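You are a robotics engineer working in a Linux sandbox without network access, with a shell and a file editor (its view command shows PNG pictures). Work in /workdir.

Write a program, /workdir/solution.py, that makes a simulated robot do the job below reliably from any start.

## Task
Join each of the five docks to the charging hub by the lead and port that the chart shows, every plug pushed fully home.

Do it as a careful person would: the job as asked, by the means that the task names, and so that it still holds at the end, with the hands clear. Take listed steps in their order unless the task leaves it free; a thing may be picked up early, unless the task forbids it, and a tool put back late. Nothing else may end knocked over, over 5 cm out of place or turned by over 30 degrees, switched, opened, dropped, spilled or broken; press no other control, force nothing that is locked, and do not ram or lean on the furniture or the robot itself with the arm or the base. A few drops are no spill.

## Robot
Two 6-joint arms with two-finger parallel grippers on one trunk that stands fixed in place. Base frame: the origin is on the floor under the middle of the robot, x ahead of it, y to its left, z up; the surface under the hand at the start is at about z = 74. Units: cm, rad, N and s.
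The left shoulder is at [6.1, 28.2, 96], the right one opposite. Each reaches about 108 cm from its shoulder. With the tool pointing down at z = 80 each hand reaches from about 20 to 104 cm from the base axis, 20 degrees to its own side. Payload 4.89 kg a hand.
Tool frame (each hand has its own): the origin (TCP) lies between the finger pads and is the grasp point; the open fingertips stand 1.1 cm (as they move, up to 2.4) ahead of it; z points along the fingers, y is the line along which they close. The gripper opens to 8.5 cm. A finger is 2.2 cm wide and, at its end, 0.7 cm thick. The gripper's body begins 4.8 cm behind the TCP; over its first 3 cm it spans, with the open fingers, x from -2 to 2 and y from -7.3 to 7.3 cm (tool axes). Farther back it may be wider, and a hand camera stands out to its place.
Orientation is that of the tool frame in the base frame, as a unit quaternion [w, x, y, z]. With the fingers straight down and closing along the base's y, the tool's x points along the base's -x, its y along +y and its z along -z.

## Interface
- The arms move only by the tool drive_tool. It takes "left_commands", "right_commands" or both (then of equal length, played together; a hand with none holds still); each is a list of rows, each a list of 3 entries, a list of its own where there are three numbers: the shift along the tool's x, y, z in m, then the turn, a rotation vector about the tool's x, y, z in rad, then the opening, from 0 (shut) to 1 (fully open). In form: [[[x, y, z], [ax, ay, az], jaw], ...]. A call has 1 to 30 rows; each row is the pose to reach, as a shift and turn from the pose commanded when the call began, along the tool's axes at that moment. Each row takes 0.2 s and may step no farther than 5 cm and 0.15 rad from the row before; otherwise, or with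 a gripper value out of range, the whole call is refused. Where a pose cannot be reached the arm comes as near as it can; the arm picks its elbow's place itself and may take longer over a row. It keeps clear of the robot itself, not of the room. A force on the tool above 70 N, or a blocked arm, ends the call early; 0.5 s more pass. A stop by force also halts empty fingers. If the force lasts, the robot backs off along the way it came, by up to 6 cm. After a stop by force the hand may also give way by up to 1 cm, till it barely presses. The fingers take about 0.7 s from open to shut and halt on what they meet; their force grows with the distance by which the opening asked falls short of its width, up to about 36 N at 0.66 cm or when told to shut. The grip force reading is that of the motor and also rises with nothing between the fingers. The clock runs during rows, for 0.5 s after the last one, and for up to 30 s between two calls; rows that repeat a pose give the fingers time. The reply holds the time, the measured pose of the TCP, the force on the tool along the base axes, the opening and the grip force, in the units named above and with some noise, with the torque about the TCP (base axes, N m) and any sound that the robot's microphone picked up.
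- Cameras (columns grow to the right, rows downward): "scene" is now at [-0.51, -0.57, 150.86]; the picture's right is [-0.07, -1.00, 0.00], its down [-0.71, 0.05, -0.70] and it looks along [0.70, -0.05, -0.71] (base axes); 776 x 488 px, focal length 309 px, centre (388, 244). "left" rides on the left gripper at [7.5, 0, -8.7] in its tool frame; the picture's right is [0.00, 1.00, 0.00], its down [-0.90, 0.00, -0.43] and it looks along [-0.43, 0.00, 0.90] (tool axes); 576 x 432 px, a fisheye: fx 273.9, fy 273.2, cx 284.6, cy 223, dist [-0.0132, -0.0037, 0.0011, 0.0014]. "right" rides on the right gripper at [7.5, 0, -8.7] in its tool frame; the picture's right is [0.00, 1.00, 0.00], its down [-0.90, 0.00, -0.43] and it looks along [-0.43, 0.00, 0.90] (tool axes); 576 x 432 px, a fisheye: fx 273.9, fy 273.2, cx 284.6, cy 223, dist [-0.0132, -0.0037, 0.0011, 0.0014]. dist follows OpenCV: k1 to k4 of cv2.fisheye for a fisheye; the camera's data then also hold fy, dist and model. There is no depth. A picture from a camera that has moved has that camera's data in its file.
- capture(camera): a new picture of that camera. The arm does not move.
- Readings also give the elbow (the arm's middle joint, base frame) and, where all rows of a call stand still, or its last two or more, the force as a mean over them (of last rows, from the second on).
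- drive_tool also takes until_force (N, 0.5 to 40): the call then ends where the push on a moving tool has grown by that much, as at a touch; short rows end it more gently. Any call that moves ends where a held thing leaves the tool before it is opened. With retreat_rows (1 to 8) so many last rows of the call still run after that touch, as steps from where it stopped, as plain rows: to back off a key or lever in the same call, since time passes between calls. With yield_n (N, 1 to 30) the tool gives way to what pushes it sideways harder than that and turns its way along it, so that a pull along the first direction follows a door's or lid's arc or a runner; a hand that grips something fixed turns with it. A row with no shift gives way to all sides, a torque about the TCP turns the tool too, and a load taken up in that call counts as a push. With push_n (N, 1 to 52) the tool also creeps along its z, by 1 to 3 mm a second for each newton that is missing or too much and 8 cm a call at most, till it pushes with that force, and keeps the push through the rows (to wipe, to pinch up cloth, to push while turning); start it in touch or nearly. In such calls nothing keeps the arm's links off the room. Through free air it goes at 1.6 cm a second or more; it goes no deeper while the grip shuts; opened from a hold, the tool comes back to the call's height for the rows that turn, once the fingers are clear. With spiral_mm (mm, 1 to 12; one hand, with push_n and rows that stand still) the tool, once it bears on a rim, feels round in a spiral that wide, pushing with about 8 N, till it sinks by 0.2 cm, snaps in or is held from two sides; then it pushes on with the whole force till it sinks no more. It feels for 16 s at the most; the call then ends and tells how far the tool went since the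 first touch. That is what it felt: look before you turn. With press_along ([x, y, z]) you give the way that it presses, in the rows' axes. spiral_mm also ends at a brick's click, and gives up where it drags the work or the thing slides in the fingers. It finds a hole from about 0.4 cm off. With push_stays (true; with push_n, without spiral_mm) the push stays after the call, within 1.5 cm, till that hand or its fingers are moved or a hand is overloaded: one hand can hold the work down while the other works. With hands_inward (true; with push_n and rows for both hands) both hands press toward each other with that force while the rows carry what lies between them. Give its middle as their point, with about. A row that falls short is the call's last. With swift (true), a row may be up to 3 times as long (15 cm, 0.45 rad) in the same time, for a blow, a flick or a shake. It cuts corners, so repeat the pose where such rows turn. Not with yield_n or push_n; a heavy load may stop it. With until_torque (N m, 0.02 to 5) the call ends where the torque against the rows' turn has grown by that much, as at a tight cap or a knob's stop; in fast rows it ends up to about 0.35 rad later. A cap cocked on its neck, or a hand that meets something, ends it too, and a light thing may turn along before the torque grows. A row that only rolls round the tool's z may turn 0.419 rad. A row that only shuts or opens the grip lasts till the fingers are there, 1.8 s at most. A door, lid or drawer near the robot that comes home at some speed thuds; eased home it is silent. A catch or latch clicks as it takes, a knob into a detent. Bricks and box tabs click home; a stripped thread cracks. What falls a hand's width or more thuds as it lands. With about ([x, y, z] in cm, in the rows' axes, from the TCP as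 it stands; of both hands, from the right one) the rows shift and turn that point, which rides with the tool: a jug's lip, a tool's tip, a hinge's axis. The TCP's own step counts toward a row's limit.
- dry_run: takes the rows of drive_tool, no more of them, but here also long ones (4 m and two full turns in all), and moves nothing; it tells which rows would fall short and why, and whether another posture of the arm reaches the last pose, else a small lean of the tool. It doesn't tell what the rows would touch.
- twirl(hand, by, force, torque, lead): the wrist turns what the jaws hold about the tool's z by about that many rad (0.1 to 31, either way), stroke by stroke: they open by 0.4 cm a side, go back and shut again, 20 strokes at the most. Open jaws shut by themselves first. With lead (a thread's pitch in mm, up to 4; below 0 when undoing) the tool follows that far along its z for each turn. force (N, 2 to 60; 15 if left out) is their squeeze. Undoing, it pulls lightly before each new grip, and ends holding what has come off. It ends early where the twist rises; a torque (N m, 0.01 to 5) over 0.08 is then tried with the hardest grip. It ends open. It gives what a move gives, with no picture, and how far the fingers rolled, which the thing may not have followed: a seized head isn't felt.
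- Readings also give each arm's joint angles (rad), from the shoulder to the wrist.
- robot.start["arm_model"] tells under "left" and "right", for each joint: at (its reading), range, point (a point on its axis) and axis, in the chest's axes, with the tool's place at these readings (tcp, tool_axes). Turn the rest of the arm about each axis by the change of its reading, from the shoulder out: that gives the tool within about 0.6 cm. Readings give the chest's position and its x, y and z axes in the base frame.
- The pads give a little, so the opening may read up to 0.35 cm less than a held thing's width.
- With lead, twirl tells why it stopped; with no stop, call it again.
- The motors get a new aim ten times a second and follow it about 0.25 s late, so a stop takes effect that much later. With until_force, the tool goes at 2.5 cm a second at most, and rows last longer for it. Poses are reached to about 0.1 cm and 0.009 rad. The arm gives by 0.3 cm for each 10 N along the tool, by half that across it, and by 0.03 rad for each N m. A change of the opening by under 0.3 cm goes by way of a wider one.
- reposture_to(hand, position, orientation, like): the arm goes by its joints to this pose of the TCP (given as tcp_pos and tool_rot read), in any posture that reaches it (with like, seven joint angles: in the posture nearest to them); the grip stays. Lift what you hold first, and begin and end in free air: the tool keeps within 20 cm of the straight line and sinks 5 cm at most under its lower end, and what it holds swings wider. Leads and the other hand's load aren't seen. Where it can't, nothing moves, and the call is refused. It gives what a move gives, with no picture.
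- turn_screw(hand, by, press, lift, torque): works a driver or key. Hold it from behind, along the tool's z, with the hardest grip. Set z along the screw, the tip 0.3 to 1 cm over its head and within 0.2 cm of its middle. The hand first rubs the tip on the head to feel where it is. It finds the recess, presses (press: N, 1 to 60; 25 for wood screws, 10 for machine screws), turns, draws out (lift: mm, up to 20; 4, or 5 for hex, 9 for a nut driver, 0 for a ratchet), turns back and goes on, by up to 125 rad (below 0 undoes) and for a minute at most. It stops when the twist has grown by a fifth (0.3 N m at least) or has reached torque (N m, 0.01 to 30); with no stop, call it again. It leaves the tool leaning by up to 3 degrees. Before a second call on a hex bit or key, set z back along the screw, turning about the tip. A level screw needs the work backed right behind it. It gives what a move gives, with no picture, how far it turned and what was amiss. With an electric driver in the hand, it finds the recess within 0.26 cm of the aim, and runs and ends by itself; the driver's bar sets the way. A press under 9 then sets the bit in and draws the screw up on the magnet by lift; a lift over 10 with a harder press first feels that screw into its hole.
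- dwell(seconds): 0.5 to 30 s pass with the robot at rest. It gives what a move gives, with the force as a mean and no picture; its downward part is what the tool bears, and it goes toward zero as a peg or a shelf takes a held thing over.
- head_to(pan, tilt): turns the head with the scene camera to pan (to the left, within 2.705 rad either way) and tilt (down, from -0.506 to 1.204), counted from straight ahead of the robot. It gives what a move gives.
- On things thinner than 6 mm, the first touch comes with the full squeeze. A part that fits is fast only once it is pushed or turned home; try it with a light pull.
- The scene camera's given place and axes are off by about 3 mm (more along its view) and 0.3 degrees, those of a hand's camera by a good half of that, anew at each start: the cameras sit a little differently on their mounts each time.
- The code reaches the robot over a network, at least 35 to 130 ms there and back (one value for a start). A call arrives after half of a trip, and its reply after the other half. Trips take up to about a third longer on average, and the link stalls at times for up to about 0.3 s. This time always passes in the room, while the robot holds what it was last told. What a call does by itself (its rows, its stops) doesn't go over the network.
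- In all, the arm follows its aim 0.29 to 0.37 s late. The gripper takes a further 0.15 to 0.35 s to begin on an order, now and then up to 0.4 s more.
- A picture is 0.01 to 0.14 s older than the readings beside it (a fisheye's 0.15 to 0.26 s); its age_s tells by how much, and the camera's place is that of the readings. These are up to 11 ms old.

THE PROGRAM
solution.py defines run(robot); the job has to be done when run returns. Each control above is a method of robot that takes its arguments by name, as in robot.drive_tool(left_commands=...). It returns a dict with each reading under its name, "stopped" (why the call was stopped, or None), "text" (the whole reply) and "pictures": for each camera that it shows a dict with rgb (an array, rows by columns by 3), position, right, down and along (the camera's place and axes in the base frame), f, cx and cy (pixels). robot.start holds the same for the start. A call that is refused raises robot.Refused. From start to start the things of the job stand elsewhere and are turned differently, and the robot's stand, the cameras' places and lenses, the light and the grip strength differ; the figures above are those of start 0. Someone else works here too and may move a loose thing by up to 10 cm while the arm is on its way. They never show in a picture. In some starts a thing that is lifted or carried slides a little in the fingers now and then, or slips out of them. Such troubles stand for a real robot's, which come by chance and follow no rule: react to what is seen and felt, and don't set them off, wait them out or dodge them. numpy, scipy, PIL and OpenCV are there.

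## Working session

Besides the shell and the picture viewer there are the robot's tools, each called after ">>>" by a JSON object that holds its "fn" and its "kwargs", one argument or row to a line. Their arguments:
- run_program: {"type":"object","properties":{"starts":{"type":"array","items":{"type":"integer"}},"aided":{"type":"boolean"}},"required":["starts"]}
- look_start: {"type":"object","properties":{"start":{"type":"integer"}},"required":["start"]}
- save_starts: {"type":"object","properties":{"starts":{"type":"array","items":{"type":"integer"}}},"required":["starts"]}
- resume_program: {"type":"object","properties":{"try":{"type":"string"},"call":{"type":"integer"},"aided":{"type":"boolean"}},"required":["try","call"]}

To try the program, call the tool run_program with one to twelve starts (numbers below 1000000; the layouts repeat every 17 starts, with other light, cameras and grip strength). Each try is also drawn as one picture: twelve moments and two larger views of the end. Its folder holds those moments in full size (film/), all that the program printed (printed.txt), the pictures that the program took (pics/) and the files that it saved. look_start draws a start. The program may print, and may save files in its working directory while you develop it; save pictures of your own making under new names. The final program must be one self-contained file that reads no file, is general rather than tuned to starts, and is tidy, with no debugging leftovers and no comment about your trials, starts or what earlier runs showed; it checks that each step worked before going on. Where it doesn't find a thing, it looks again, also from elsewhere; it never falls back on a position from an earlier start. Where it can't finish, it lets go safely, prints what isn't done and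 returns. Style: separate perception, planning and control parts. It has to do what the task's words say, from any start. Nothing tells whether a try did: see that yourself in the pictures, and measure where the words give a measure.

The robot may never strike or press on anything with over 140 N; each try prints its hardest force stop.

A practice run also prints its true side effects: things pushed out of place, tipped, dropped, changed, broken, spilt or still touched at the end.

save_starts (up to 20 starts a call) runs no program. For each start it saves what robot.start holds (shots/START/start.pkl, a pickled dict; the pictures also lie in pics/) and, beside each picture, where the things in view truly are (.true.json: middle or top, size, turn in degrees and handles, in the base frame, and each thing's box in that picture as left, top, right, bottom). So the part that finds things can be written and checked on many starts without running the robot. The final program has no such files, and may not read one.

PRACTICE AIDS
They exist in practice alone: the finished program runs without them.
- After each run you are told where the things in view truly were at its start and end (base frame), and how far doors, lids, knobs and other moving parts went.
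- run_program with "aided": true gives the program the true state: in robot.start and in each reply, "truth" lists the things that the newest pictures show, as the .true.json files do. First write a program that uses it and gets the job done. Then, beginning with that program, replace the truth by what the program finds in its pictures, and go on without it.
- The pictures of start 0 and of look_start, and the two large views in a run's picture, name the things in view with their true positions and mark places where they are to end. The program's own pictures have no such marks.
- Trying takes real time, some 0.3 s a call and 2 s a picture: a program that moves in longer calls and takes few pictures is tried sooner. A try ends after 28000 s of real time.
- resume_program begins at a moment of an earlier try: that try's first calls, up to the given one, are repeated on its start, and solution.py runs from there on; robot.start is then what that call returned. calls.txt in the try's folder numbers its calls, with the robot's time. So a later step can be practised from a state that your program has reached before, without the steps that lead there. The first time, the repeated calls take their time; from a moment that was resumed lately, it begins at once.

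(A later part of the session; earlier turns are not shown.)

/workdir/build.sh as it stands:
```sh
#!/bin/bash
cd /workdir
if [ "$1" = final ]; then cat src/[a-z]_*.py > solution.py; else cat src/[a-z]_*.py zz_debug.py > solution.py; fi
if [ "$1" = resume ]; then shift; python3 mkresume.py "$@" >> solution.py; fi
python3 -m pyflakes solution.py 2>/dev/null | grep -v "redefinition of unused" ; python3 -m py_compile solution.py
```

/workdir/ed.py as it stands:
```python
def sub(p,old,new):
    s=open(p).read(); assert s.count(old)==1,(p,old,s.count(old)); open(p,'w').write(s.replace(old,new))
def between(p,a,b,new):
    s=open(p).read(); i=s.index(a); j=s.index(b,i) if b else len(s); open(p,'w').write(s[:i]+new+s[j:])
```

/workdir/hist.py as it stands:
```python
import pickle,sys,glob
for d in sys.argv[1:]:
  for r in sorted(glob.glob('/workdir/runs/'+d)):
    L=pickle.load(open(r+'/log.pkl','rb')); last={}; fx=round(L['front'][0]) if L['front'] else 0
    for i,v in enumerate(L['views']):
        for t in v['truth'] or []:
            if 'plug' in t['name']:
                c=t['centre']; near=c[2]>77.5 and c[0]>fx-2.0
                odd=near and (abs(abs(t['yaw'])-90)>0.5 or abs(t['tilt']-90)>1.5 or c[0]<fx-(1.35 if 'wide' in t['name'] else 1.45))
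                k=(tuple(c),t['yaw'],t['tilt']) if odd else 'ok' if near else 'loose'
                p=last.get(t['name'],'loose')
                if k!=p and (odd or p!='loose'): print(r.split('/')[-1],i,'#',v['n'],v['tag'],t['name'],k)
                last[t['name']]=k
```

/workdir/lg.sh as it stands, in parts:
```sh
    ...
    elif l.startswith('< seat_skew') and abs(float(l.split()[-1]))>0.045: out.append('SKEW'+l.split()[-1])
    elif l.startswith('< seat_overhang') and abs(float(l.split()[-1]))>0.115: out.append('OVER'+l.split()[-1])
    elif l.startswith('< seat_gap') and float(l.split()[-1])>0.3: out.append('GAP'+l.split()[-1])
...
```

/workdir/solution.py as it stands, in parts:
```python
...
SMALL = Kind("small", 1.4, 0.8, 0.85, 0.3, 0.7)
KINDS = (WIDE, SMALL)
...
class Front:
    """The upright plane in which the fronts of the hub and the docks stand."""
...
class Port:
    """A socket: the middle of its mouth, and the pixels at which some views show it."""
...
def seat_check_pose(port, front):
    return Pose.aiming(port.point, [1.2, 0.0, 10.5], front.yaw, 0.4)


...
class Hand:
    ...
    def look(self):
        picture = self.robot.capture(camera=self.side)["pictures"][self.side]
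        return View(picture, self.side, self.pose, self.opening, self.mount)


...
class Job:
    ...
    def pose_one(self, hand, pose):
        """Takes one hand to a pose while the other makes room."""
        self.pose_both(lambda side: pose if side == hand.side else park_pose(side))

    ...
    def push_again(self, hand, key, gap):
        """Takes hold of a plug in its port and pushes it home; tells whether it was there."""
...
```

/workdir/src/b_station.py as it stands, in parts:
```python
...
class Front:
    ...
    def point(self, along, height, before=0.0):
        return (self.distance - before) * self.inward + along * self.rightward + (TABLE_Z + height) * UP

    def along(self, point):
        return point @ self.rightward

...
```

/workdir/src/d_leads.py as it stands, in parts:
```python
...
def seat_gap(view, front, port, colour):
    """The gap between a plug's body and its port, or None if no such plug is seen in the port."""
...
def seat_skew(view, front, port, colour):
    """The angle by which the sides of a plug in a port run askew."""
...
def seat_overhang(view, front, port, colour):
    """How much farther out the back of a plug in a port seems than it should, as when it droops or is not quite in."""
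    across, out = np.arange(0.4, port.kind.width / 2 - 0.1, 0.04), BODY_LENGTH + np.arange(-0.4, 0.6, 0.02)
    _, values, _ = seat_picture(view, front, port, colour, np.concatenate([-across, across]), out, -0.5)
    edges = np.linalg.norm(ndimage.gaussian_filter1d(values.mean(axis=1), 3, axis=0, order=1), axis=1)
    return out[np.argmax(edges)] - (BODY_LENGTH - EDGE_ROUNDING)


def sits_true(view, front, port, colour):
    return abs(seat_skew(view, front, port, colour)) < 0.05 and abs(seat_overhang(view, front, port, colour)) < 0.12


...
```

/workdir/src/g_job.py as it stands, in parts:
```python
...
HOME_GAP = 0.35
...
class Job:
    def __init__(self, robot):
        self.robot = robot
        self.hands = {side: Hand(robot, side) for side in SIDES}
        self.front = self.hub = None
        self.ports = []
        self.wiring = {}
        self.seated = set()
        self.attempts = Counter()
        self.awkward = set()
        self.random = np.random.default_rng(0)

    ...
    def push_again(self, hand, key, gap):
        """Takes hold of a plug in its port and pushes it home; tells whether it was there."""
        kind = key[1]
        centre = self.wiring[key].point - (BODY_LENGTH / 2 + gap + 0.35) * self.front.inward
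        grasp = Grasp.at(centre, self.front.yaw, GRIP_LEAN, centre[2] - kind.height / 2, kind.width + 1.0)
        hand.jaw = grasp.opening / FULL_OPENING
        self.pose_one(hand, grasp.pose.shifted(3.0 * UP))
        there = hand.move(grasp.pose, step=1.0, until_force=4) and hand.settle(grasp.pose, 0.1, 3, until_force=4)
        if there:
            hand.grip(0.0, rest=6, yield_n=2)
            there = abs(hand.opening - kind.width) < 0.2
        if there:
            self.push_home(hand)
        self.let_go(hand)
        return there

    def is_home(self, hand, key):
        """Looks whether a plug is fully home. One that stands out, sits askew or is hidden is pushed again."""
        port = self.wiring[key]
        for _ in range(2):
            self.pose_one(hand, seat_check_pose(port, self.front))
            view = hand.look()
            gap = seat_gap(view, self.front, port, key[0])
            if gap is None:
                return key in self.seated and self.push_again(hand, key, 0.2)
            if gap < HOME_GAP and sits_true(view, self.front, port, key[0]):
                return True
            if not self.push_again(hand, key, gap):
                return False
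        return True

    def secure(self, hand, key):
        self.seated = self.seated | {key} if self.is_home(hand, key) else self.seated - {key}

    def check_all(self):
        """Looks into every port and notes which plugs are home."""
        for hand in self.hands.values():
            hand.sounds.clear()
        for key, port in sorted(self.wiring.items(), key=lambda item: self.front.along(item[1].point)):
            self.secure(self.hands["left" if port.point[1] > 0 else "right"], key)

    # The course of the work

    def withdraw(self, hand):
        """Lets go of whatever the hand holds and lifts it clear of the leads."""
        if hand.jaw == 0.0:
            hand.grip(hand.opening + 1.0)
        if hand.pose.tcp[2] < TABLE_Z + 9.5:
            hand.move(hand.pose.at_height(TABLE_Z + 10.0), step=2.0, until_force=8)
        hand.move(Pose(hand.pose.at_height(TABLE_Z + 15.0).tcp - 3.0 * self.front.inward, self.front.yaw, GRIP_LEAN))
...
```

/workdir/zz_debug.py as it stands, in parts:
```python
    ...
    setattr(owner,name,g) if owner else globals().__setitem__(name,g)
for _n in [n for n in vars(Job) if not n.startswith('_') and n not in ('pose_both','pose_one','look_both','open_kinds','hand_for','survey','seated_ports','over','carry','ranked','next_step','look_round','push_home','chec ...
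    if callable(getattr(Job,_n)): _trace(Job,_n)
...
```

View /workdir/runs/017_start112/film.png

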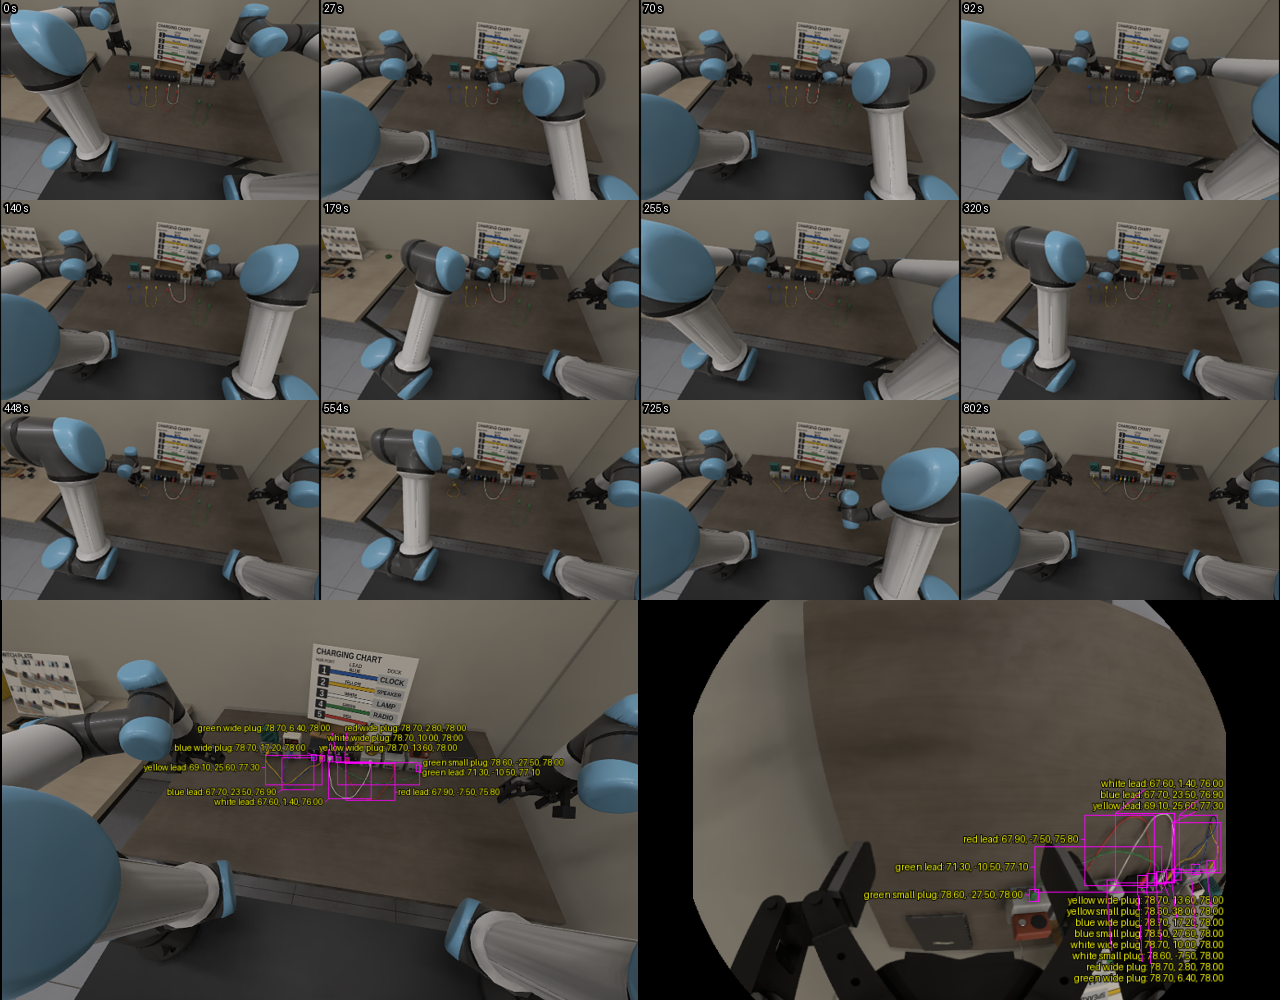

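```bash
cd /workdir && cp -r src src_017
tail -45 runs/017_start112/calls.txt | awk '{printf "%s:%s:%s ",$1,$2,substr($4,1,3)}'; ls runs/015_start27 shots | head -40; python3 hist.py '015_*' 2>&1 | tail -20
```

```text
456:728.1:dri 457:728.2:cap 458:731.0:dri 459:731.0:cap 460:731.9:dry 461:731.9:dry 462:735.5:dri 463:735.5:cap 464:738.8:dri 465:739.9:dri 466:741.2:dri 467:742.3:dri 468:744.6:dri 469:747.6:dri 470:758.8:dri 471:760.5:dri 472:761.8:dri 473:765.1:dri 474:766.3:dri 475:768.4:dri 476:770.2:dri 477:772.1:dri 478:772.1:cap 479:773.1:dri 480:777.6:dri 481:777.7:cap 482:779.8:dri 483:779.9:cap 484:782.2:dri 485:782.3:cap 486:784.0:dri 487:784.1:cap 488:785.9:dri 489:785.9:cap 490:787.7:dri 491:787.7:cap 492:789.5:dri 493:789.5:cap 494:793.9:dri 495:793.9:cap 496:796.1:dri 497:796.1:cap 498:798.3:dri 499:798.3:cap 500:801.9:dri runs/015_start27:
calls.txt
film.png
log.pkl
log.txt
printed.txt
solution.py

shots:
0
1
10
11
12
13
14
15
16
2
3
4
5
6
7
8
9
015_start13 28 # 95 is_home red wide plug ((78.7, 7.8, 78.1), -89.0, 86)
015_start13 29 # 104 is_home red wide plug ((78.7, 7.8, 78.1), -90.0, 88)
015_start13 52 # 197 is_home yellow wide plug ((78.7, 18.6, 77.9), -90.0, 92)
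015_start13 70 # 263 is_home red wide plug ((78.7, 7.8, 78.0), -90.0, 88)
015_start13 97 # 373 plug_in yellow wide plug ((78.7, 18.6, 78.0), -90.0, 92)
015_start13 106 # 408 plug_in red wide plug ok
015_start13 113 # 445 work red wide plug ((78.7, 7.8, 78.0), -89.0, 89)
015_start13 120 # 469 plug_in red wide plug ok
015_start13 121 # 477 is_home red wide plug ((78.7, 7.8, 78.0), -89.0, 89)
015_start24 28 # 90 is_home red small plug ((78.6, -22.5, 77.9), -90.0, 92)
015_start24 36 # 115 plug_in red small plug ok
015_start28 66 # 240 work yellow small plug ((73.6, 33.0, 78.0), -89.0, 90)
015_start33 60 # 205 is_home yellow wide plug ((73.7, 13.6, 77.9), -90.0, 93)
```

```bash
cd /workdir && cat mkresume.py; python3 - <<'E'
import re,glob,numpy as np
v={k:[] for k in ('seat_gap','seat_skew','seat_overhang')}
for f in glob.glob('runs/01[345]_*/log.txt'):
    for l in open(f):
        m=re.search(r'< (seat_\w+) (\S+)',l)
        if m: v[m.group(1)].append(float(m.group(2)))
for k,x in v.items():
    u,c=np.unique(np.round(x,2),return_counts=True); print(k,len(x),dict(zip(u.tolist(),c.tolist())))
E
```

```text
import sys,pickle,glob
d=glob.glob('/workdir/runs/'+sys.argv[1])[0]; L=pickle.load(open(d+'/log.pkl','rb')); n=int(sys.argv[2])
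seated=[s for k,s in L['rounds'] if k>=n][0] if len(sys.argv)<4 else [(c,k) for c,k in L['wiring'] if c[0]+k[0] in sys.argv[3].split(',')]
print(f'''
def _restore(self):
    K=dict(wide=WIDE,small=SMALL); _S['job']=self
    self.front=Front{tuple(map(float,L['front']))}; self.hub={float(L['hub'])}
    for k,m in { {k:m.tolist() for k,m in L['mounts'].items()} }.items(): self.hands[k].mount=np.array(m)
    self.wiring={{(c,K[k]):Port(K[k],np.array(p)) for (c,k),p in { {k:p.tolist() for k,p in L['wiring'].items()} }.items()}}
    self.seated={{(c,K[k]) for c,k in {seated}}}
Job.set_up=_restore
''')
seat_gap 547 {-0.05: 4, -0.0: 71, 0.05: 253, 0.1: 167, 0.15: 33, 0.2: 15, 0.3: 4}
seat_skew 465 {-0.09: 1, -0.03: 1, -0.02: 7, 0.0: 432, 0.02: 19, 0.03: 5}
seat_overhang 202 {-0.16: 1, -0.14: 2, -0.1: 5, -0.08: 11, -0.06: 25, -0.04: 38, -0.02: 46, 0.0: 34, 0.02: 22, 0.04: 12, 0.06: 5, 0.08: 1}
```

```bash
cd /workdir && ./build.sh && cat >> solution.py <<'E'

def _exp(self):
    _S['job']=self
    self.front=Front(80.0,0.0); self.hub=-10.0
    ys=dict(blue=(17.2,27.5),yellow=(13.6,38.0),white=(10.0,-7.5),green=(6.4,-27.5),red=(2.8,-17.5))
    self.wiring={(c,k):Port(k,np.array([80.0,y,78.0])) for c,v in ys.items() for k,y in zip(KINDS,v)}
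    self.seated=set(self.wiring)
    hand=self.hands['left']; key=('blue',SMALL); port=self.wiring[key]
    for k in range(3):
        self.pose_one(hand,seat_check_pose(port,self.front)); v=hand.look()
        t=_S['truth']['blue small plug']
        print(t['centre'],t['yaw'],t['tilt'],[round(float(f(v,self.front,port,'blue') or 0),3) for f in (seat_gap,seat_skew,seat_overhang)],hand.sounds)
        if k<2: print(self.push_again(hand,key,0.1))
Job.work=_exp
E
```

```text
(no output)
```

>>> {"fn": "resume_program", "kwargs": {
  "try": "017_start112",
  "call": 499,
  "aided": true
}}

```text
start 112: the program ran to its end; ended at 841 s after 18 calls; force stops 0; side effects: none; picture: runs/018_start112/film.png
truly, at the start (base frame, cm): yellow lead middle [58.3, 18.5, 74.2]; yellow wide plug middle [69.3, 24.5, 74.4], turned -80.0 degrees; yellow small plug middle [70.5, 16.6, 74.4], turned -80.0 degrees; blue lead middle [58.5, 31.5, 74.2]; blue wide plug middle [68.0, 39.6, 74.4], turned -68.0 degrees; blue small plug middle [70.8, 32.1, 74.4], turned -68.0 degrees; white lead middle [63.9, 1.3, 74.2]; white wide plug middle [75.6, 5.6, 74.4], turned -89.0 degrees; white small plug middle [75.7, -2.4, 74.4], turned -89.0 degrees; red lead middle [57.1, 4.2, 74.3]; red wide plug middle [69.4, 6.9, 74.4], turned -96.0 degrees; red small plug middle [68.1, -1.0, 74.4], turned -96.0 degrees; green lead middle [48.7, -19.7, 74.2]; green wide plug middle [61.2, -19.4, 74.4], turned -107.0 degrees; green small plug middle [58.7, -27.0, 74.4], turned -107.0 degrees
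truly, at the end (base frame, cm): yellow lead middle [62.4, 33.3, 75.0]; yellow wide plug middle [65.1, 33.7, 74.4], turned -114.0 degrees; yellow small plug middle [78.2, 37.7, 77.9], turned -82.0 degrees; blue lead middle [55.2, 30.3, 74.4]; blue wide plug middle [67.5, 22.1, 74.4], turned 67.0 degrees; blue small plug middle [65.6, 35.7, 74.4], turned 86.0 degrees; white lead middle [67.6, 1.4, 76.0]; white wide plug middle [78.7, 10.0, 78.0], turned -90.0 degrees; white small plug middle [78.6, -7.5, 78.0], turned -90.0 degrees; red lead middle [67.9, -7.5, 75.9]; red wide plug middle [78.7, 2.8, 78.0], turned -90.0 degrees; green lead middle [71.3, -10.5, 77.2]; green wide plug middle [78.7, 6.4, 78.0], turned -90.0 degrees; green small plug middle [78.6, -27.5, 78.0], turned -90.0 degrees
[65.6, 35.7, 74.4] 86.0 90 [0.0, -0.125, -0.08] []
False
[65.6, 35.7, 74.4] 86.0 90 [0.0, -0.08, -0.06] []
False
[65.6, 35.7, 74.4] 86.0 90 [0.0, -0.05, 0.1] []
seated 10 calls 18 t 841.0 cpu 1
```

```bash
cd /workdir && python3 - <<'E'
from ed import *
g='src/g_job.py'; d='src/d_leads.py'
sub(d,'''def sits_true(view, front, port, colour):
    return abs(seat_skew(view, front, port, colour)) < 0.05 and abs(seat_overhang(view, front, port, colour)) < 0.12
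''','''def seat_fault(view, front, port, colour):
    """How far a plug in a port is from sitting true; 1 is the least that a picture tells surely."""
    overhang = seat_overhang(view, front, port, colour)
    return max(abs(seat_skew(view, front, port, colour)) / 0.023, overhang / 0.07, -overhang / 0.11)
''')
sub(g,'''        self.awkward = set()
''','''        self.pushes = Counter()
        self.awkward = set()
''')
sub(g,'''        kind = key[1]
        centre =''','''        self.pushes[key] += 1
        kind = key[1]
        centre =''')
between(g,'    def is_home(','    # The course of the work','''    def is_home(self, hand, key):
        """Looks whether a plug is fully home. One that stands out, sits askew or is hidden is pushed again."""
        port = self.wiring[key]
        for _ in range(2):
            self.pose_one(hand, seat_check_pose(port, self.front))
            view = hand.look()
            gap = seat_gap(view, self.front, port, key[0])
            if gap is None:
                return key in self.seated and self.push_again(hand, key, 0.2)
            if gap < HOME_GAP and seat_fault(view, self.front, port, key[0]) < 1.0 + 0.5 * self.pushes[key]:
                return True
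            if not self.push_again(hand, key, gap):
                return gap < HOME_GAP
        return True

    def secure(self, hand, key):
        self.seated = self.seated | {key} if self.is_home(hand, key) else self.seated - {key}

    def check_all(self):
        """Looks into every port and notes which plugs are home; a push may stir the others, so then it looks again."""
        self.pushes.clear()
        for hand in self.hands.values():
            hand.sounds.clear()
        for _ in range(3):
            before = self.pushes.copy()
            for key, port in sorted(self.wiring.items(), key=lambda item: self.front.along(item[1].point)):
                self.secure(self.hands["left" if port.point[1] > 0 else "right"], key)
            if self.pushes == before:
                return

''')
sub('zz_debug.py',"'hover','secure','set_up')","'hover','secure','set_up','all_seated')")
sub('lg.sh',">0.045:",">0.021:")
sub('lg.sh',"abs(float(l.split()[-1]))>0.115","abs(float(l.split()[-1])+0.02)>0.09")
E
./build.sh; awk 'length>120{print FILENAME": "FNR": "length}' src/*.py; cat hist.py
```

```text
import pickle,sys,glob
for d in sys.argv[1:]:
  for r in sorted(glob.glob('/workdir/runs/'+d)):
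    L=pickle.load(open(r+'/log.pkl','rb')); last={}; fx=round(L['front'][0]) if L['front'] else 0
    for i,v in enumerate(L['views']):
        for t in v['truth'] or []:
            if 'plug' in t['name']:
                c=t['centre']; near=c[2]>77.5 and c[0]>fx-2.0
                odd=near and (abs(abs(t['yaw'])-90)>0.5 or abs(t['tilt']-90)>1.5 or c[0]<fx-(1.35 if 'wide' in t['name'] else 1.45))
                k=(tuple(c),t['yaw'],t['tilt']) if odd else 'ok' if near else 'loose'
                p=last.get(t['name'],'loose')
                if k!=p and (odd or p!='loose'): print(r.split('/')[-1],i,'#',v['n'],v['tag'],t['name'],k)
                last[t['name']]=k
```

>>> {"fn": "run_program", "kwargs": {
  "starts": [112,114,115,116,117,118,107,113],
  "aided": true
}}

```text
start 112: the program ran to its end; ended at 876 s after 545 calls; force stops 0; side effects: none; picture: runs/019_start112/film.png
truly, at the start (base frame, cm): yellow lead middle [58.3, 18.5, 74.2]; yellow wide plug middle [69.3, 24.5, 74.4], turned -80.0 degrees; yellow small plug middle [70.5, 16.6, 74.4], turned -80.0 degrees; blue lead middle [58.5, 31.5, 74.2]; blue wide plug middle [68.0, 39.6, 74.4], turned -68.0 degrees; blue small plug middle [70.8, 32.1, 74.4], turned -68.0 degrees; white lead middle [63.9, 1.3, 74.2]; white wide plug middle [75.6, 5.6, 74.4], turned -89.0 degrees; white small plug middle [75.7, -2.4, 74.4], turned -89.0 degrees; red lead middle [57.1, 4.2, 74.3]; red wide plug middle [69.4, 6.9, 74.4], turned -96.0 degrees; red small plug middle [68.1, -1.0, 74.4], turned -96.0 degrees; green lead middle [48.7, -19.7, 74.2]; green wide plug middle [61.2, -19.4, 74.4], turned -107.0 degrees; green small plug middle [58.7, -27.0, 74.4], turned -107.0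 degrees
truly, at the end (base frame, cm): yellow lead middle [71.9, 23.0, 76.6]; yellow wide plug middle [78.7, 13.6, 78.0], turned -90.0 degrees; yellow small plug middle [78.6, 38.0, 78.0], turned -90.0 degrees; blue lead middle [68.6, 18.9, 76.6]; blue wide plug middle [78.7, 17.2, 78.0], turned -90.0 degrees; blue small plug middle [78.6, 27.5, 78.0], turned 90.0 degrees; white lead middle [67.6, 1.4, 76.0]; white wide plug middle [78.7, 10.0, 78.0], turned -90.0 degrees; white small plug middle [78.6, -7.5, 78.0], turned -90.0 degrees; red lead middle [67.9, -7.5, 75.9]; red wide plug middle [78.7, 2.8, 78.0], turned -90.0 degrees; red small plug middle [78.6, -17.5, 78.0], turned -90.0 degrees; green lead middle [71.3, -10.5, 77.2]; green wide plug middle [78.7, 6.4, 78.0], turned -90.0 degrees; green small plug middle [78.6, -27.5, 78.0], turned -90.0 degrees
seated 10 calls 545 t 876.0 cpu 75

start 114: the program ran to its end; ended at 1396 s after 807 calls; force stops 0; side effects: none; picture: runs/019_start114/film.png
truly, at the start (base frame, cm): yellow lead middle [63.2, 12.3, 74.3]; yellow wide plug middle [75.5, 14.2, 74.4], turned -99.0 degrees; yellow small plug middle [74.1, 6.5, 74.4], turned -101.0 degrees; blue lead middle [65.0, 21.1, 74.3]; blue wide plug middle [76.9, 26.8, 74.4], turned -80.0 degrees; blue small plug middle [76.1, 19.6, 74.4], turned -73.0 degrees; white lead middle [60.6, -15.1, 74.2]; white wide plug middle [73.0, -16.0, 74.4], turned -113.0 degrees; white small plug middle [69.8, -23.4, 74.4], turned -113.0 degrees; red lead middle [67.2, -9.1, 74.2]; red wide plug middle [77.3, -5.8, 74.4], turned -72.0 degrees; red small plug middle [79.7, -13.4, 74.4], turned -72.0 degrees; green lead middle [67.6, -40.8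, 74.2]; green wide plug middle [76.8, -32.4, 74.4], turned -66.0 degrees; green small plug middle [79.9, -39.8, 74.4], turned -66.0 degrees
truly, at the end (base frame, cm): yellow lead middle [76.2, 14.2, 77.0]; yellow wide plug middle [83.7, 3.6, 78.0], turned -90.0 degrees; yellow small plug middle [83.6, 28.0, 78.0], turned -90.0 degrees; blue lead middle [73.7, 10.2, 76.0]; blue wide plug middle [83.7, 7.2, 78.0], turned -90.0 degrees; blue small plug middle [83.6, 17.5, 78.0], turned -90.0 degrees; white lead middle [72.6, -8.9, 75.9]; white wide plug middle [83.7, 0.0, 78.0], turned -90.0 degrees; white small plug middle [83.6, -17.5, 78.0], turned -90.0 degrees; red lead middle [73.3, -15.5, 76.0]; red wide plug middle [83.7, -7.2, 77.9], turned -90.0 degrees; red small plug middle [83.6, -27.5, 78.0], turned -90.0 degrees; green lead middle [76.4, -20.5, 77.0]; green wide plug middle [83.7, -3.6, 78.0], turned -90.0 degrees; green small plug middle [83.6, -37.5, 78.0], turned -90.0 degrees
seated 10 calls 807 t 1396.0 cpu 114

start 115: the program ran to its end; ended at 830 s after 506 calls; force stops 0; side effects: none; picture: runs/019_start115/film.png
truly, at the start (base frame, cm): yellow lead middle [60.2, 29.9, 74.2]; yellow wide plug middle [72.3, 32.1, 74.4], turned -101.0 degrees; yellow small plug middle [71.3, 24.1, 74.4], turned -99.0 degrees; blue lead middle [51.6, 39.4, 74.3]; blue wide plug middle [64.7, 40.4, 74.4], turned -105.0 degrees; blue small plug middle [60.8, 30.9, 74.5], turned -110.0 degrees; white lead middle [53.0, -1.6, 74.3]; white wide plug middle [59.9, 9.0, 74.5], turned -52.0 degrees; white small plug middle [64.7, 2.3, 74.4], turned -53.0 degrees; red lead middle [62.6, 8.0, 74.2]; red wide plug middle [73.9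, 13.4, 74.4], turned -83.0 degrees; red small plug middle [74.8, 5.5, 74.4], turned -83.0 degrees; green lead middle [60.3, -28.6, 74.2]; green wide plug middle [69.2, -19.8, 74.4], turned -64.0 degrees; green small plug middle [72.6, -27.1, 74.4], turned -64.0 degrees
truly, at the end (base frame, cm): yellow lead middle [70.8, 30.6, 76.2]; yellow wide plug middle [78.7, 18.6, 78.0], turned -90.0 degrees; yellow small plug middle [78.6, 43.0, 78.0], turned -90.0 degrees; blue lead middle [68.4, 28.0, 76.1]; blue wide plug middle [78.7, 22.2, 78.0], turned -90.0 degrees; blue small plug middle [78.6, 32.5, 78.0], turned -90.0 degrees; white lead middle [67.6, 6.1, 76.0]; white wide plug middle [78.7, 15.0, 78.0], turned -90.0 degrees; white small plug middle [78.6, -2.5, 78.0], turned -90.0 degrees; red lead middle [67.9, -2.4, 75.8]; red wide plug middle [78.7, 7.8, 78.0], turned -90.0 degrees; red small plug middle [78.6, -12.5, 78.0], turned -90.0 degrees; green lead middle [71.4, -5.5, 77.0]; green wide plug middle [78.7, 11.4, 78.0], turned -90.0 degrees; green small plug middle [78.6, -22.5, 78.0], turned -90.0 degrees
seated 10 calls 506 t 830.1 cpu 85

start 116: the program ran to its end; ended at 762 s after 485 calls; force stops 0; side effects: none; picture: runs/019_start116/film.png
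truly, at the start (base frame, cm): yellow lead middle [60.4, 13.0, 74.2]; yellow wide plug middle [70.3, 20.6, 74.4], turned -71.0 degrees; yellow small plug middle [72.8, 13.0, 74.4], turned -71.0 degrees; blue lead middle [58.1, 28.0, 74.2]; blue wide plug middle [68.6, 34.7, 74.4], turned -76.0 degrees; blue small plug middle [70.4, 26.8, 74.4], turned -76.0 degrees; white lead middle [55.7, -6.7, 74.3]; white wide plug middle [67.1, -1.3, 74.4], turned -86.0 degrees; white small plug middle [67.8, -9.4, 74.4], turned -82.0 degrees; red lead middle [61.5, 0.5, 74.2]; red wide plug middle [73.0, 5.2, 74.4], turned -85.0 degrees; red small plug middle [73.5, -2.8, 74.4], turned -85.0 degrees; green lead middle [61.7, -34.5, 74.2]; green wide plug middle [71.8, -27.2, 74.4], turned -73.0 degrees; green small plug middle [74.0, -34.8, 74.4], turned -73.0 degrees
truly, at the end (base frame, cm): yellow lead middle [71.2, 20.7, 76.4]; yellow wide plug middle [78.7, 8.6, 78.1], turned -90.0 degrees; yellow small plug middle [78.6, 33.0, 78.0], turned -90.0 degrees; blue lead middle [68.0, 15.8, 76.2]; blue wide plug middle [78.7, 12.2, 78.1], turned -90.0 degrees; blue small plug middle [78.6, 22.5, 78.0], turned -90.0 degrees; white lead middle [68.1, -6.1, 75.9]; white wide plug middle [78.7, 5.0, 78.0], turned -90.0 degrees; white small plug middle [78.6, -12.5, 78.0], turned -90.0 degrees; red lead middle [68.2, -10.5, 76.1]; red wide plug middle [78.7, -2.2, 78.0], turned -90.0 degrees; red small plug middle [78.6, -22.5, 78.0], turned -90.0 degrees; green lead middle [71.4, -15.5, 77.2]; green wide plug middle [78.7, 1.4, 78.0], turned -90.0 degrees; green small plug middle [78.6, -32.5, 78.0], turned -90.0 degrees
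seated 10 calls 485 t 761.9 cpu 61

start 117: the program ran to its end; ended at 735 s after 438 calls; force stops 0; side effects: none; picture: runs/019_start117/film.png
truly, at the start (base frame, cm): yellow lead middle [61.4, 19.7, 74.3]; yellow wide plug middle [72.6, 26.1, 74.4], turned -80.0 degrees; yellow small plug middle [73.3, 17.8, 74.5], turned -77.0 degrees; blue lead middle [60.7, 30.8, 74.2]; blue wide plug middle [68.9, 40.3, 74.4], turned -59.0 degrees; blue small plug middle [72.8, 33.3, 74.4], turned -59.0 degrees; white lead middle [54.7, -13.0, 74.2]; white wide plug middle [65.5, -6.6, 74.4], turned -78.0 degrees; white small plug middle [67.0, -14.5, 74.4], turned -78.0 degrees; red lead middle [61.3, 17.4, 74.4]; red wide plug middle [73.7, 11.6, 74.4], turned -123.0 degrees; red small plug middle [66.0, 7.0, 74.4], turned -130.0 degrees; green lead middle [53.4, -23.1, 74.2]; green wide plug middle [65.6, -20.4, 74.4], turned -97.0 degrees; green small plug middle [64.6, -28.4, 74.4], turned -97.0 degrees
truly, at the end (base frame, cm): yellow lead middle [69.9, 27.1, 77.4]; yellow wide plug middle [78.7, 13.6, 78.0], turned -90.0 degrees; yellow small plug middle [78.6, 38.0, 78.0], turned -90.0 degrees; blue lead middle [68.5, 22.8, 76.0]; blue wide plug middle [78.7, 17.2, 78.0], turned -90.0 degrees; blue small plug middle [78.6, 27.5, 78.0], turned -90.0 degrees; white lead middle [68.1, -1.1, 76.1]; white wide plug middle [78.7, 10.0, 78.0], turned -90.0 degrees; white small plug middle [78.6, -7.5, 78.0], turned -90.0 degrees; red lead middle [68.3, -5.9, 76.1]; red wide plug middle [78.7, 2.8, 78.0], turned -90.0 degrees; red small plug middle [78.6, -17.5, 78.0], turned -90.0 degrees; green lead middle [71.3, -10.5, 77.2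]; green wide plug middle [78.7, 6.4, 78.0], turned -90.0 degrees; green small plug middle [78.6, -27.5, 78.0], turned -90.0 degrees
seated 10 calls 438 t 735.0 cpu 61

start 118: the program ran to its end; ended at 680 s after 394 calls; force stops 0; side effects: none; picture: runs/019_start118/film.png
truly, at the start (base frame, cm): yellow lead middle [54.3, 20.6, 74.4]; yellow wide plug middle [66.7, 22.1, 74.4], turned -100.0 degrees; yellow small plug middle [65.0, 14.3, 74.4], turned -99.0 degrees; blue lead middle [53.1, 27.8, 74.2]; blue wide plug middle [62.0, 36.5, 74.4], turned -64.0 degrees; blue small plug middle [65.5, 29.3, 74.4], turned -65.0 degrees; white lead middle [51.4, -2.1, 74.3]; white wide plug middle [62.1, 4.6, 74.4], turned -79.0 degrees; white small plug middle [63.6, -3.2, 74.4], turned -79.0 degrees; red lead middle [59.6, -1.9, 74.2]; red wide plug middle [69.8, 5.6, 74.4], turned -73.0 degrees; red small plug middle [72.0, -2.1, 74.4], turned -73.0 degrees; green lead middle [52.6, -30.7, 74.2]; green wide plug middle [63.5, -24.5, 74.4], turned -79.0 degrees; green small plug middle [64.9, -32.4, 74.4], turned -79.0 degrees
truly, at the end (base frame, cm): yellow lead middle [65.9, 25.0, 76.8]; yellow wide plug middle [73.7, 13.6, 78.0], turned -90.0 degrees; yellow small plug middle [73.6, 38.0, 78.0], turned -90.0 degrees; blue lead middle [63.7, 24.2, 76.1]; blue wide plug middle [73.7, 17.2, 78.0], turned -90.0 degrees; blue small plug middle [73.6, 27.5, 78.0], turned -90.0 degrees; white lead middle [62.6, 1.4, 76.0]; white wide plug middle [73.7, 10.0, 78.0], turned -90.0 degrees; white small plug middle [73.6, -7.5, 78.0], turned -90.0 degrees; red lead middle [62.9, -7.5, 75.9]; red wide plug middle [73.7, 2.8, 78.0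], turned -90.0 degrees; red small plug middle [73.6, -17.5, 78.0], turned -90.0 degrees; green lead middle [66.3, -10.5, 77.2]; green wide plug middle [73.7, 6.4, 78.0], turned -90.0 degrees; green small plug middle [73.6, -27.5, 78.0], turned -90.0 degrees
seated 10 calls 394 t 680.3 cpu 59

start 107: the program ran to its end; ended at 827 s after 480 calls; force stops 0; side effects: none; picture: runs/019_start107/film.png
truly, at the start (base frame, cm): yellow lead middle [55.8, 9.0, 74.4]; yellow wide plug middle [65.8, 16.0, 74.5], turned -74.0 degrees; yellow small plug middle [68.4, 8.5, 74.5], turned -75.0 degrees; blue lead middle [59.8, 37.7, 74.2]; blue wide plug middle [72.3, 36.9, 74.4], turned -113.0 degrees; blue small plug middle [69.1, 29.5, 74.4], turned -113.0 degrees; white lead middle [61.2, -10.1, 74.2]; white wide plug middle [73.7, -9.1, 74.4], turned -104.0 degrees; white small plug middle [71.6, -16.8, 74.4], turned -104.0 degrees; red lead middle [62.2, 11.1, 74.2]; red wide plug middle [74.7, 10.7, 74.4], turned -111.0 degrees; red small plug middle [71.7, 3.2, 74.4], turned -111.0 degrees; green lead middle [52.7, -37.1, 74.2]; green wide plug middle [59.5, -26.6, 74.4], turned -52.0 degrees; green small plug middle [64.3, -33.0, 74.4], turned -52.0 degrees
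truly, at the end (base frame, cm): yellow lead middle [69.9, 21.8, 77.5]; yellow wide plug middle [78.7, 8.6, 78.0], turned -90.0 degrees; yellow small plug middle [78.6, 33.0, 78.0], turned -90.0 degrees; blue lead middle [68.5, 17.9, 76.0]; blue wide plug middle [78.7, 12.2, 78.0], turned -90.0 degrees; blue small plug middle [78.6, 22.5, 78.0], turned -90.0 degrees; white lead middle [67.6, -3.6, 76.0]; white wide plug middle [78.7, 5.0, 78.0], turned -90.0 degrees; white small plug middle [78.6, -12.5, 78.0], turned -90.0 degrees; red lead middle [68.1, -12.1, 75.8]; red wide plug middle [78.7, -2.2, 78.0], turned -90.0 degrees; red small plug middle [78.6, -22.5, 78.0], turned -90.0 degrees; green lead middle [71.4, -15.5, 76.9]; green wide plug middle [78.7, 1.4, 78.0], turned -90.0 degrees; green small plug middle [78.6, -32.5, 78.0], turned -90.0 degrees
seated 10 calls 480 t 827.1 cpu 64

start 113: the program ran to its end; ended at 966 s after 555 calls; force stops 0; side effects: none; picture: runs/019_start113/film.png
truly, at the start (base frame, cm): yellow lead middle [50.6, 13.6, 74.3]; yellow wide plug middle [63.3, 17.7, 74.4], turned -86.0 degrees; yellow small plug middle [61.5, 10.0, 74.4], turned -87.0 degrees; blue lead middle [58.0, 31.2, 74.2]; blue wide plug middle [70.0, 34.8, 74.4], turned -92.0 degrees; blue small plug middle [69.5, 26.8, 74.4], turned -92.0 degrees; white lead middle [51.8, -17.6, 74.2]; white wide plug middle [61.8, -10.1, 74.4], turned -72.0 degrees; white small plug middle [64.2, -17.7, 74.4], turned -72.0 degrees; red lead middle [57.6, 10.5, 74.2]; red wide plug middle [70.5, 12.0, 74.4], turned -101.0 degrees; red small plug middle [67.8, 4.2, 74.4], turned -98.0 degrees; green lead middle [52.0, -30.6, 74.2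]; green wide plug middle [64.0, -27.0, 74.4], turned -92.0 degrees; green small plug middle [63.6, -34.9, 74.4], turned -92.0 degrees
truly, at the end (base frame, cm): yellow lead middle [64.5, 20.1, 77.2]; yellow wide plug middle [73.7, 8.6, 78.0], turned -90.0 degrees; yellow small plug middle [73.6, 33.0, 78.0], turned -89.0 degrees; blue lead middle [63.5, 16.9, 76.0]; blue wide plug middle [73.7, 12.2, 78.0], turned -90.0 degrees; blue small plug middle [73.6, 22.5, 78.0], turned -90.0 degrees; white lead middle [62.6, -4.0, 76.0]; white wide plug middle [73.7, 5.0, 78.0], turned -90.0 degrees; white small plug middle [73.6, -12.5, 78.0], turned -90.0 degrees; red lead middle [63.1, -12.7, 75.8]; red wide plug middle [73.7, -2.2, 78.0], turned -90.0 degrees; red small plug middle [73.6, -22.5, 78.0], turned -90.0 degrees; green lead middle [66.3, -15.5, 77.2]; green wide plug middle [73.7, 1.4, 78.0], turned -90.0 degrees; green small plug middle [73.6, -32.5, 78.0], turned -90.0 degrees
seated 10 calls 555 t 966.1 cpu 76
```

```bash
cd /workdir && ./lg.sh '019_*'; python3 hist.py '019_*'
```

```text
== 019_start107 seated 10 calls 480 t 827.1 cpu 64  rw rs~rs
  #121 L36 ww? trap9.5 plug25 trap9.5 draw18 DRAG r:ww  bs yw bw ys~ys gs gw ww
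  #417 L112 ws? r:ws snap AGAIN  CHECKED
== 019_start112 seated 10 calls 545 t 876.0 cpu 75  ws rs
  #92 L31 rw? trap13.0 draw28 trap13.0 draw28 ww? l:ww snap  rw~rw ys bw
  #272 L78 yw? trap8.0 draw28 trap8.5 draw33 bs? draw7 DRAG l:bs  yw~
  #344 L94 yw? draw45 draw46 bs? trap2.0 draw18 DRAG l:bs  yw bs gs gw CHECKED
== 019_start113 seated 10 calls 555 t 966.1 cpu 76  rw rs~rs bw bs
  #185 L54 yw? l:ys snap 
  #219 L63 yw? trap5.0 draw26 trap5.0 draw26 DRAG l:yw  yw~yw ww~ww ws~ws gs gw
  CHECK SKEW0.03 AGAIN
== 019_start114 seated 10 calls 807 t 1396.0 cpu 114  rw ww~ww ws rs gs gw ys
  #280 L81 bw? draw87 draw11 DRAG l:bw 
  #314 L89 yw? TIP l:yw  yw~
  #363 L99 yw? TIP l:yw 
  CHECK - - -  bs yw~
  #466 L128 bw? draw22 DRAG l:bw 
  #492 L133 bw? draw29 draw28 yw? TIP l:yw 
  #532 L144 bw? draw27 draw31 yw? draw52 draw53 DRAG l:bw 
  CHECK - - 
  #604 L168 bw? yw? draw29 draw23 DRAG l:yw  bw~ yw~Snag('the fingers did not get down beside the yellow lead')  yw~bw yw CHECKED
== 019_start115 seated 10 calls 506 t 830.1 cpu 85  rs rw ws~gs ww~gw ys yw bs~bw bs~bs ws ww CHECKED
== 019_start116 seated 10 calls 485 t 761.9 cpu 61  ws rs rw ww gs gw ys bw~
  #292 L81 yw? l:yw snap OVER-0.14 AGAIN OVER-0.12  bw bs~bs
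  CHECK SKEW0.03 AGAIN SKEW0.11 AGAIN OVER-0.14 OVER-0.12
== 019_start117 seated 10 calls 438 t 735.0 cpu 61  rw ww ws rs~rs ys~bs yw bw ys gs gw CHECKED
== 019_start118 seated 10 calls 394 t 680.3 cpu 59  bs bw ys
  #122 L40 yw? trap3.0 draw20 DRAG l:yw  rs ww ws rw yw gs gw CHECKED
019_start112 57 # 200 is_home red wide plug ((78.7, 2.8, 78.1), -90.0, 88)
019_start112 75 # 268 is_home blue wide plug ((78.7, 17.2, 77.9), -90.0, 92)
019_start112 87 # 315 work blue wide plug ok
019_start112 138 # 523 is_home red wide plug ((78.7, 2.8, 78.0), -90.0, 88)
019_start113 69 # 253 work yellow small plug ((73.6, 33.0, 78.0), -89.0, 90)
019_start114 19 # 53 is_home red wide plug ((83.7, -7.2, 77.9), -90.0, 92)
019_start116 86 # 313 plug_in yellow small plug ((78.6, 33.0, 78.0), -89.0, 90)
019_start116 87 # 321 is_home yellow wide plug ((78.7, 8.6, 78.1), -90.0, 86)
019_start116 88 # 330 is_home yellow wide plug ((78.7, 8.6, 78.1), -90.0, 87)
019_start116 103 # 395 work blue wide plug ((78.5, 12.0, 78.2), -84.0, 85)
019_start116 110 # 418 plug_in blue wide plug ((78.5, 12.0, 78.1), -84.0, 86)
019_start116 111 # 426 is_home blue wide plug ((78.5, 12.0, 78.1), -85.0, 86)
019_start116 113 # 438 is_home yellow small plug ok
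019_start116 116 # 450 is_home blue wide plug ((78.7, 12.2, 78.1), -90.0, 86)
```

```bash
cd /workdir && awk '/> check_all/{f=1} f{print}' runs/019_start116/log.txt | grep -v "seat_gap 0.0[05]\|seat_skew -\?0.00\|< is_home True" | cut -c1-190 | head -48; echo ....; grep -n "heard" runs/019_start116/log.txt | cut -c1-40,90-220 | tail -5; echo; awk '/look95/{f=1} f{print} /look103/{exit}' runs/019_start116/log.txt | cut -c1-200 | head -50
```

```text
 > check_all []
  > is_home [left [yellow small]]
   #429 look112 left 
   < seat_overhang -0.02
   < seat_skew 0.03
   > push_again [left [yellow small] 0.05]
    #431 t689.7 l n4 Pose([77.3  32.93 80.14] [-0.    0.3  -0.01]) F [0.4 0.3 0.5] w 2.38 [4] 
    #432 t690.7 l n2 Pose([77.5  33.05 80.2 ] [0.  0.3 0. ]) F [-0.5  0.3  0. ] w 2.38 [4] 
    #433 t693.4 l n7 Pose([77.49 33.03 80.21] [0.  0.3 0. ]) F [-0.4 -0.9  0.2] w 1.36 [2] 
    #434 t695.0 l n8 Pose([77.52 33.   80.23] [0.   0.29 0.  ]) F [-3.  -0.3  2.4] w 1.36 [21.62] stopped in row 5 (left hand): FORCE
    > let_go [left]
     #435 t697.0 l n5 Pose([77.6  33.   80.13] [0.  0.3 0. ]) F [-1.   0.   0.7] w 2.25  
     #436 t698.7 l n3 Pose([76.97 32.9  82.67] [0.  0.3 0. ]) F [-0.1  0.2 -0.2] w 2.25 [6] 
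   < push_again True
   #438 look113 left 
   < seat_gap 0.10
   < seat_overhang -0.02
  > is_home [left [blue small]]
   #440 look114 left 
   < seat_gap 0.10
   < seat_overhang -0.02
   < seat_skew 0.02
  > is_home [left [blue wide]]
   #442 look115 left 
   < seat_gap 0.30
   < seat_overhang 0.06
   < seat_skew 0.11
   > push_again [left [blue wide] 0.30]
    #444 t708.6 l n4 Pose([77.39 12.17 80.19] [-0.   0.3  0. ]) F [ 0.3 -0.2  0.1] w 2.77 [4] 
    #445 t711.1 l n7 Pose([77.39 12.2  80.18] [-0.    0.3  -0.01]) F [ 0.1  0.7 -0. ] w 1.72 [2] 
    #446 t713.4 l n8 Pose([77.63 12.16 80.21] [-0.    0.29  0.  ]) F [-0.7  0.8 -0.3] w 1.72 [22.00] stopped in row 8 (left hand): FORCE
    > let_go [left]
     #447 t715.2 l n5 Pose([77.68 12.16 80.24] [-0.   0.3  0. ]) F [-0.3  0.4 -0. ] w 2.59  
     #448 t716.9 l n3 Pose([77.19 12.18 82.56] [-0.   0.3  0. ]) F [-0.8  0.4  0.4] w 2.59 [6] 
   < push_again True
   #450 look116 left 
   < seat_overhang -0.14
  > is_home [left [yellow wide]]
   #452 look117 left 
   < seat_overhang -0.10
  > is_home [left [white wide]]
   #454 look118 left 
   < seat_gap -0.00
   < seat_overhang 0.02
  > is_home [left [green wide]]
   #456 look119 left 
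   < seat_overhang -0.06
  > is_home [right [red wide]]
....
301:    #222 t352.6 r n13 Pose([77.82  12.4] w 1.68 [18] heard: snap
351:    #257 t407.7 l n13 Pose([77.88 33] w 1.35 [18] heard: snap stopped in row 13 (left hand): FORCE
430:    #316 t506.3 l n13 Pose([77.75  8 1.73 [18] heard: snap stopped in row 13 (left hand): FORCE
493:    #360 t581.8 l n13 Pose([77.82 12] w 1.66 [18] heard: snap stopped in row 13 (left hand): FORCE
575:    #421 t675.6 l n13 Pose([77.74 22] w 1.37 [18] heard: snap stopped in row 13 (left hand): FORCE

   #353 look95 left TRUE blue wide plug [55.0, 37.7, 74.5] tilt 90 local [-0.21  0.02  2.43]
   > bring [left Hold(blue wide [-0.21 -0.    2.48] l0.297) Port[79.95 12.2  78.01]]
    #354 t560.2 l n3 Pose([54.04 37.66 82.29] [-0.18  0.3  -0.  ]) F [-0.3  0.   0. ] w 1.72 [5] 
    #355 t574.1 l n17 Pose([74.84 12.22 82.86] [-0.   0.3 -0. ]) F [0.2 1.3 0.4] w 1.72 [5] 
    #356 t576.0 l n2 Pose([75.62 12.26 80.14] [-0.   0.3  0. ]) F [-0.5 -0.3  0.6] w 1.66 [5] 
   #357 look96 left TRUE blue wide plug [76.5, 12.2, 77.9] tilt 90 local [-0.19 -0.07  2.4 ]
   > insert [left Hold(blue wide [-0.21 -0.    2.48] l0.297) Port[79.95 12.2  78.01]]
    #358 t577.3 l n3 Pose([76.55 12.19 80.35] [-0.   0.3 -0. ]) F [-0.2 -0.4 -0.3] w 1.66 [8] 
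    #359 t578.4 l n2 Pose([76.44 12.2  80.34] [-0.   0.3 -0. ]) F [-0.4  0.6 -0.4] w 1.66 [8] 
    #360 t581.8 l n13 Pose([77.82 12.17 80.33] [-0.    0.29  0.  ]) F [-0.1  0.4 -1.3] w 1.66 [18] heard: snap stopped in row 13 (left hand): FORCE
    #361 t583.6 l n8 Pose([77.84 12.16 80.35] [-0.    0.28  0.01]) F [-2.4  1.1 -0.6] w 1.66 [21.90] stopped in row 6 (left hand): FORCE
   > let_go [left]
    #362 t585.6 l n5 Pose([77.92 12.07 80.43] [0.  0.3 0. ]) F [-0.6  0.4 -0.3] w 2.61  
    #363 t587.3 l n3 Pose([77.25 12.07 82.95] [0.  0.3 0. ]) F [-0.6 -0.6  0.7] w 2.61 [6] 
   > is_home [left [blue wide]]
    #365 look97 left 
    < seat_gap -0.00
    < seat_overhang -0.06
    < seat_skew 0.00
   < is_home True
  > withdraw [left]
   #366 t590.1 l n1 Pose([73.93 12.4  89.1 ] [0.   0.31 0.  ]) F [-0.4  0.5  0.2] w 2.61  
 #368 look98 left 
 #369 look99 right 
 SURVEY bs(67,29,1.3 m0.02 c0.05)
 > study [Plug(blue small [66.69 28.69 74.4 ] y1.33 p0.00 r0.00 m0.02) .]
  > inspect [left Plug(blue small [66.69 28.69 74.4 ] y1.33 p0.00 r0.00 m0.02)]
   #373 look100 left 
   #375 look101 left 
   #377 look102 left 
  < inspect [Plug(blue small [66.75 28.73 74.4 ] y1.32 p0.00 r0.00 m0.02) .]
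    TRUE ([66.7, 28.6, 74.4], 1.33)
  > best_step [Plug(blue small [66.75 28.73 74.4 ] y1.32 p0.00 r0.00 m0.02) . .]
   < trapped_length 6.50
   < plugging_grasp Grasp(Pose([66.52 27.85 76.76] [1.32 0.3  0.  ]) o2.50)
   < plan_drag Drag(Grasp(Pose([66.69  9.13 76.48] [0.47 0.04 0.  ]) o1.30) -> Pose([60.81  7.75 76.66] [1.28 0.04 0.  ]) c16.6)
  < best_step Step(draw_out l:bs c17)
 < study [Step(draw_out l:bs c17) {'yellow'}]
 > carry_out [Step(draw_out l:bs c17)]
  > draw_out [left Plug(blue small [66.75 28.73 74.4 ] y1.32 p0.00 r0.00 m0.02) Drag(Grasp(Pose([66.69  9.13 76.48] [0.47 0.04 0.  ]) o1.30) -> Pose([60.81  7.75 76.66] [1.28 0.04 0.  ]) c16.6)]
   > shut_on [left Grasp(Pose([66.69  9.13 76.48] [0.47 0.04 0.  ]) o1.30) Plug(blue small [66.75 28.73 74.4 ] y1.32 p0.00 r0.00 m0.02)]
    #381 t611.4 l n4 Pose([66.71  9.45 77.86] [ 0.47  0.04 -0.  ]) F [-0.1  0.2 -0.2] w 1.3 [4] 
    #382 t612.6 l n3 Pose([66.79  9.11 77.24] [0.46 0.05 0.  ]) F [ 0.2 -0.1 -0.3] w 1.3 [4] 
    #383 t613.7 l n2 Pose([66.77  9.1  77.36] [0.46 0.03 0.  ]) F [ 0.3  0.  -0.5] w 1.3 [4] 
    #384 t614.9 l n3 Pose([66.74  9.11 76.47] [0.47 0.03 0.  ]) F [0.1 0.8 0.2] w 1.3 [4] 
    #385 t617.0 l n5 Pose([66.73  9.11 76.46] [ 0.47  0.04 -0.01]) F [-0.1  0.1  0.5] w 0.28  
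   #386 t617.9 l n1 Pose([66.74  8.98 77.19] [ 0.47  0.04 -0.01]) F [-0.2  0.2 -0.5] w 0.28 [4] 
   #387 t621.0 l n6 Pose([61.87  7.93 77.57] [1.17 0.04 0.  ]) F [ 0.5  0.8 -0.4] w 0.28 [4] stopped in row 6 (left hand): FORCE
   #388 t622.0 l n2 Pose([61.92  7.93 76.62] [1.15 0.04 0.  ]) F [ 0.6  0.5 -0.3] w 0.28 [3] 
   #389 t623.7 l n3 Pose([61.95  7.96 76.63] [ 1.15  0.04 -0.  ]) F [ 3.4  0.5 -0. ] w 1.22  
```

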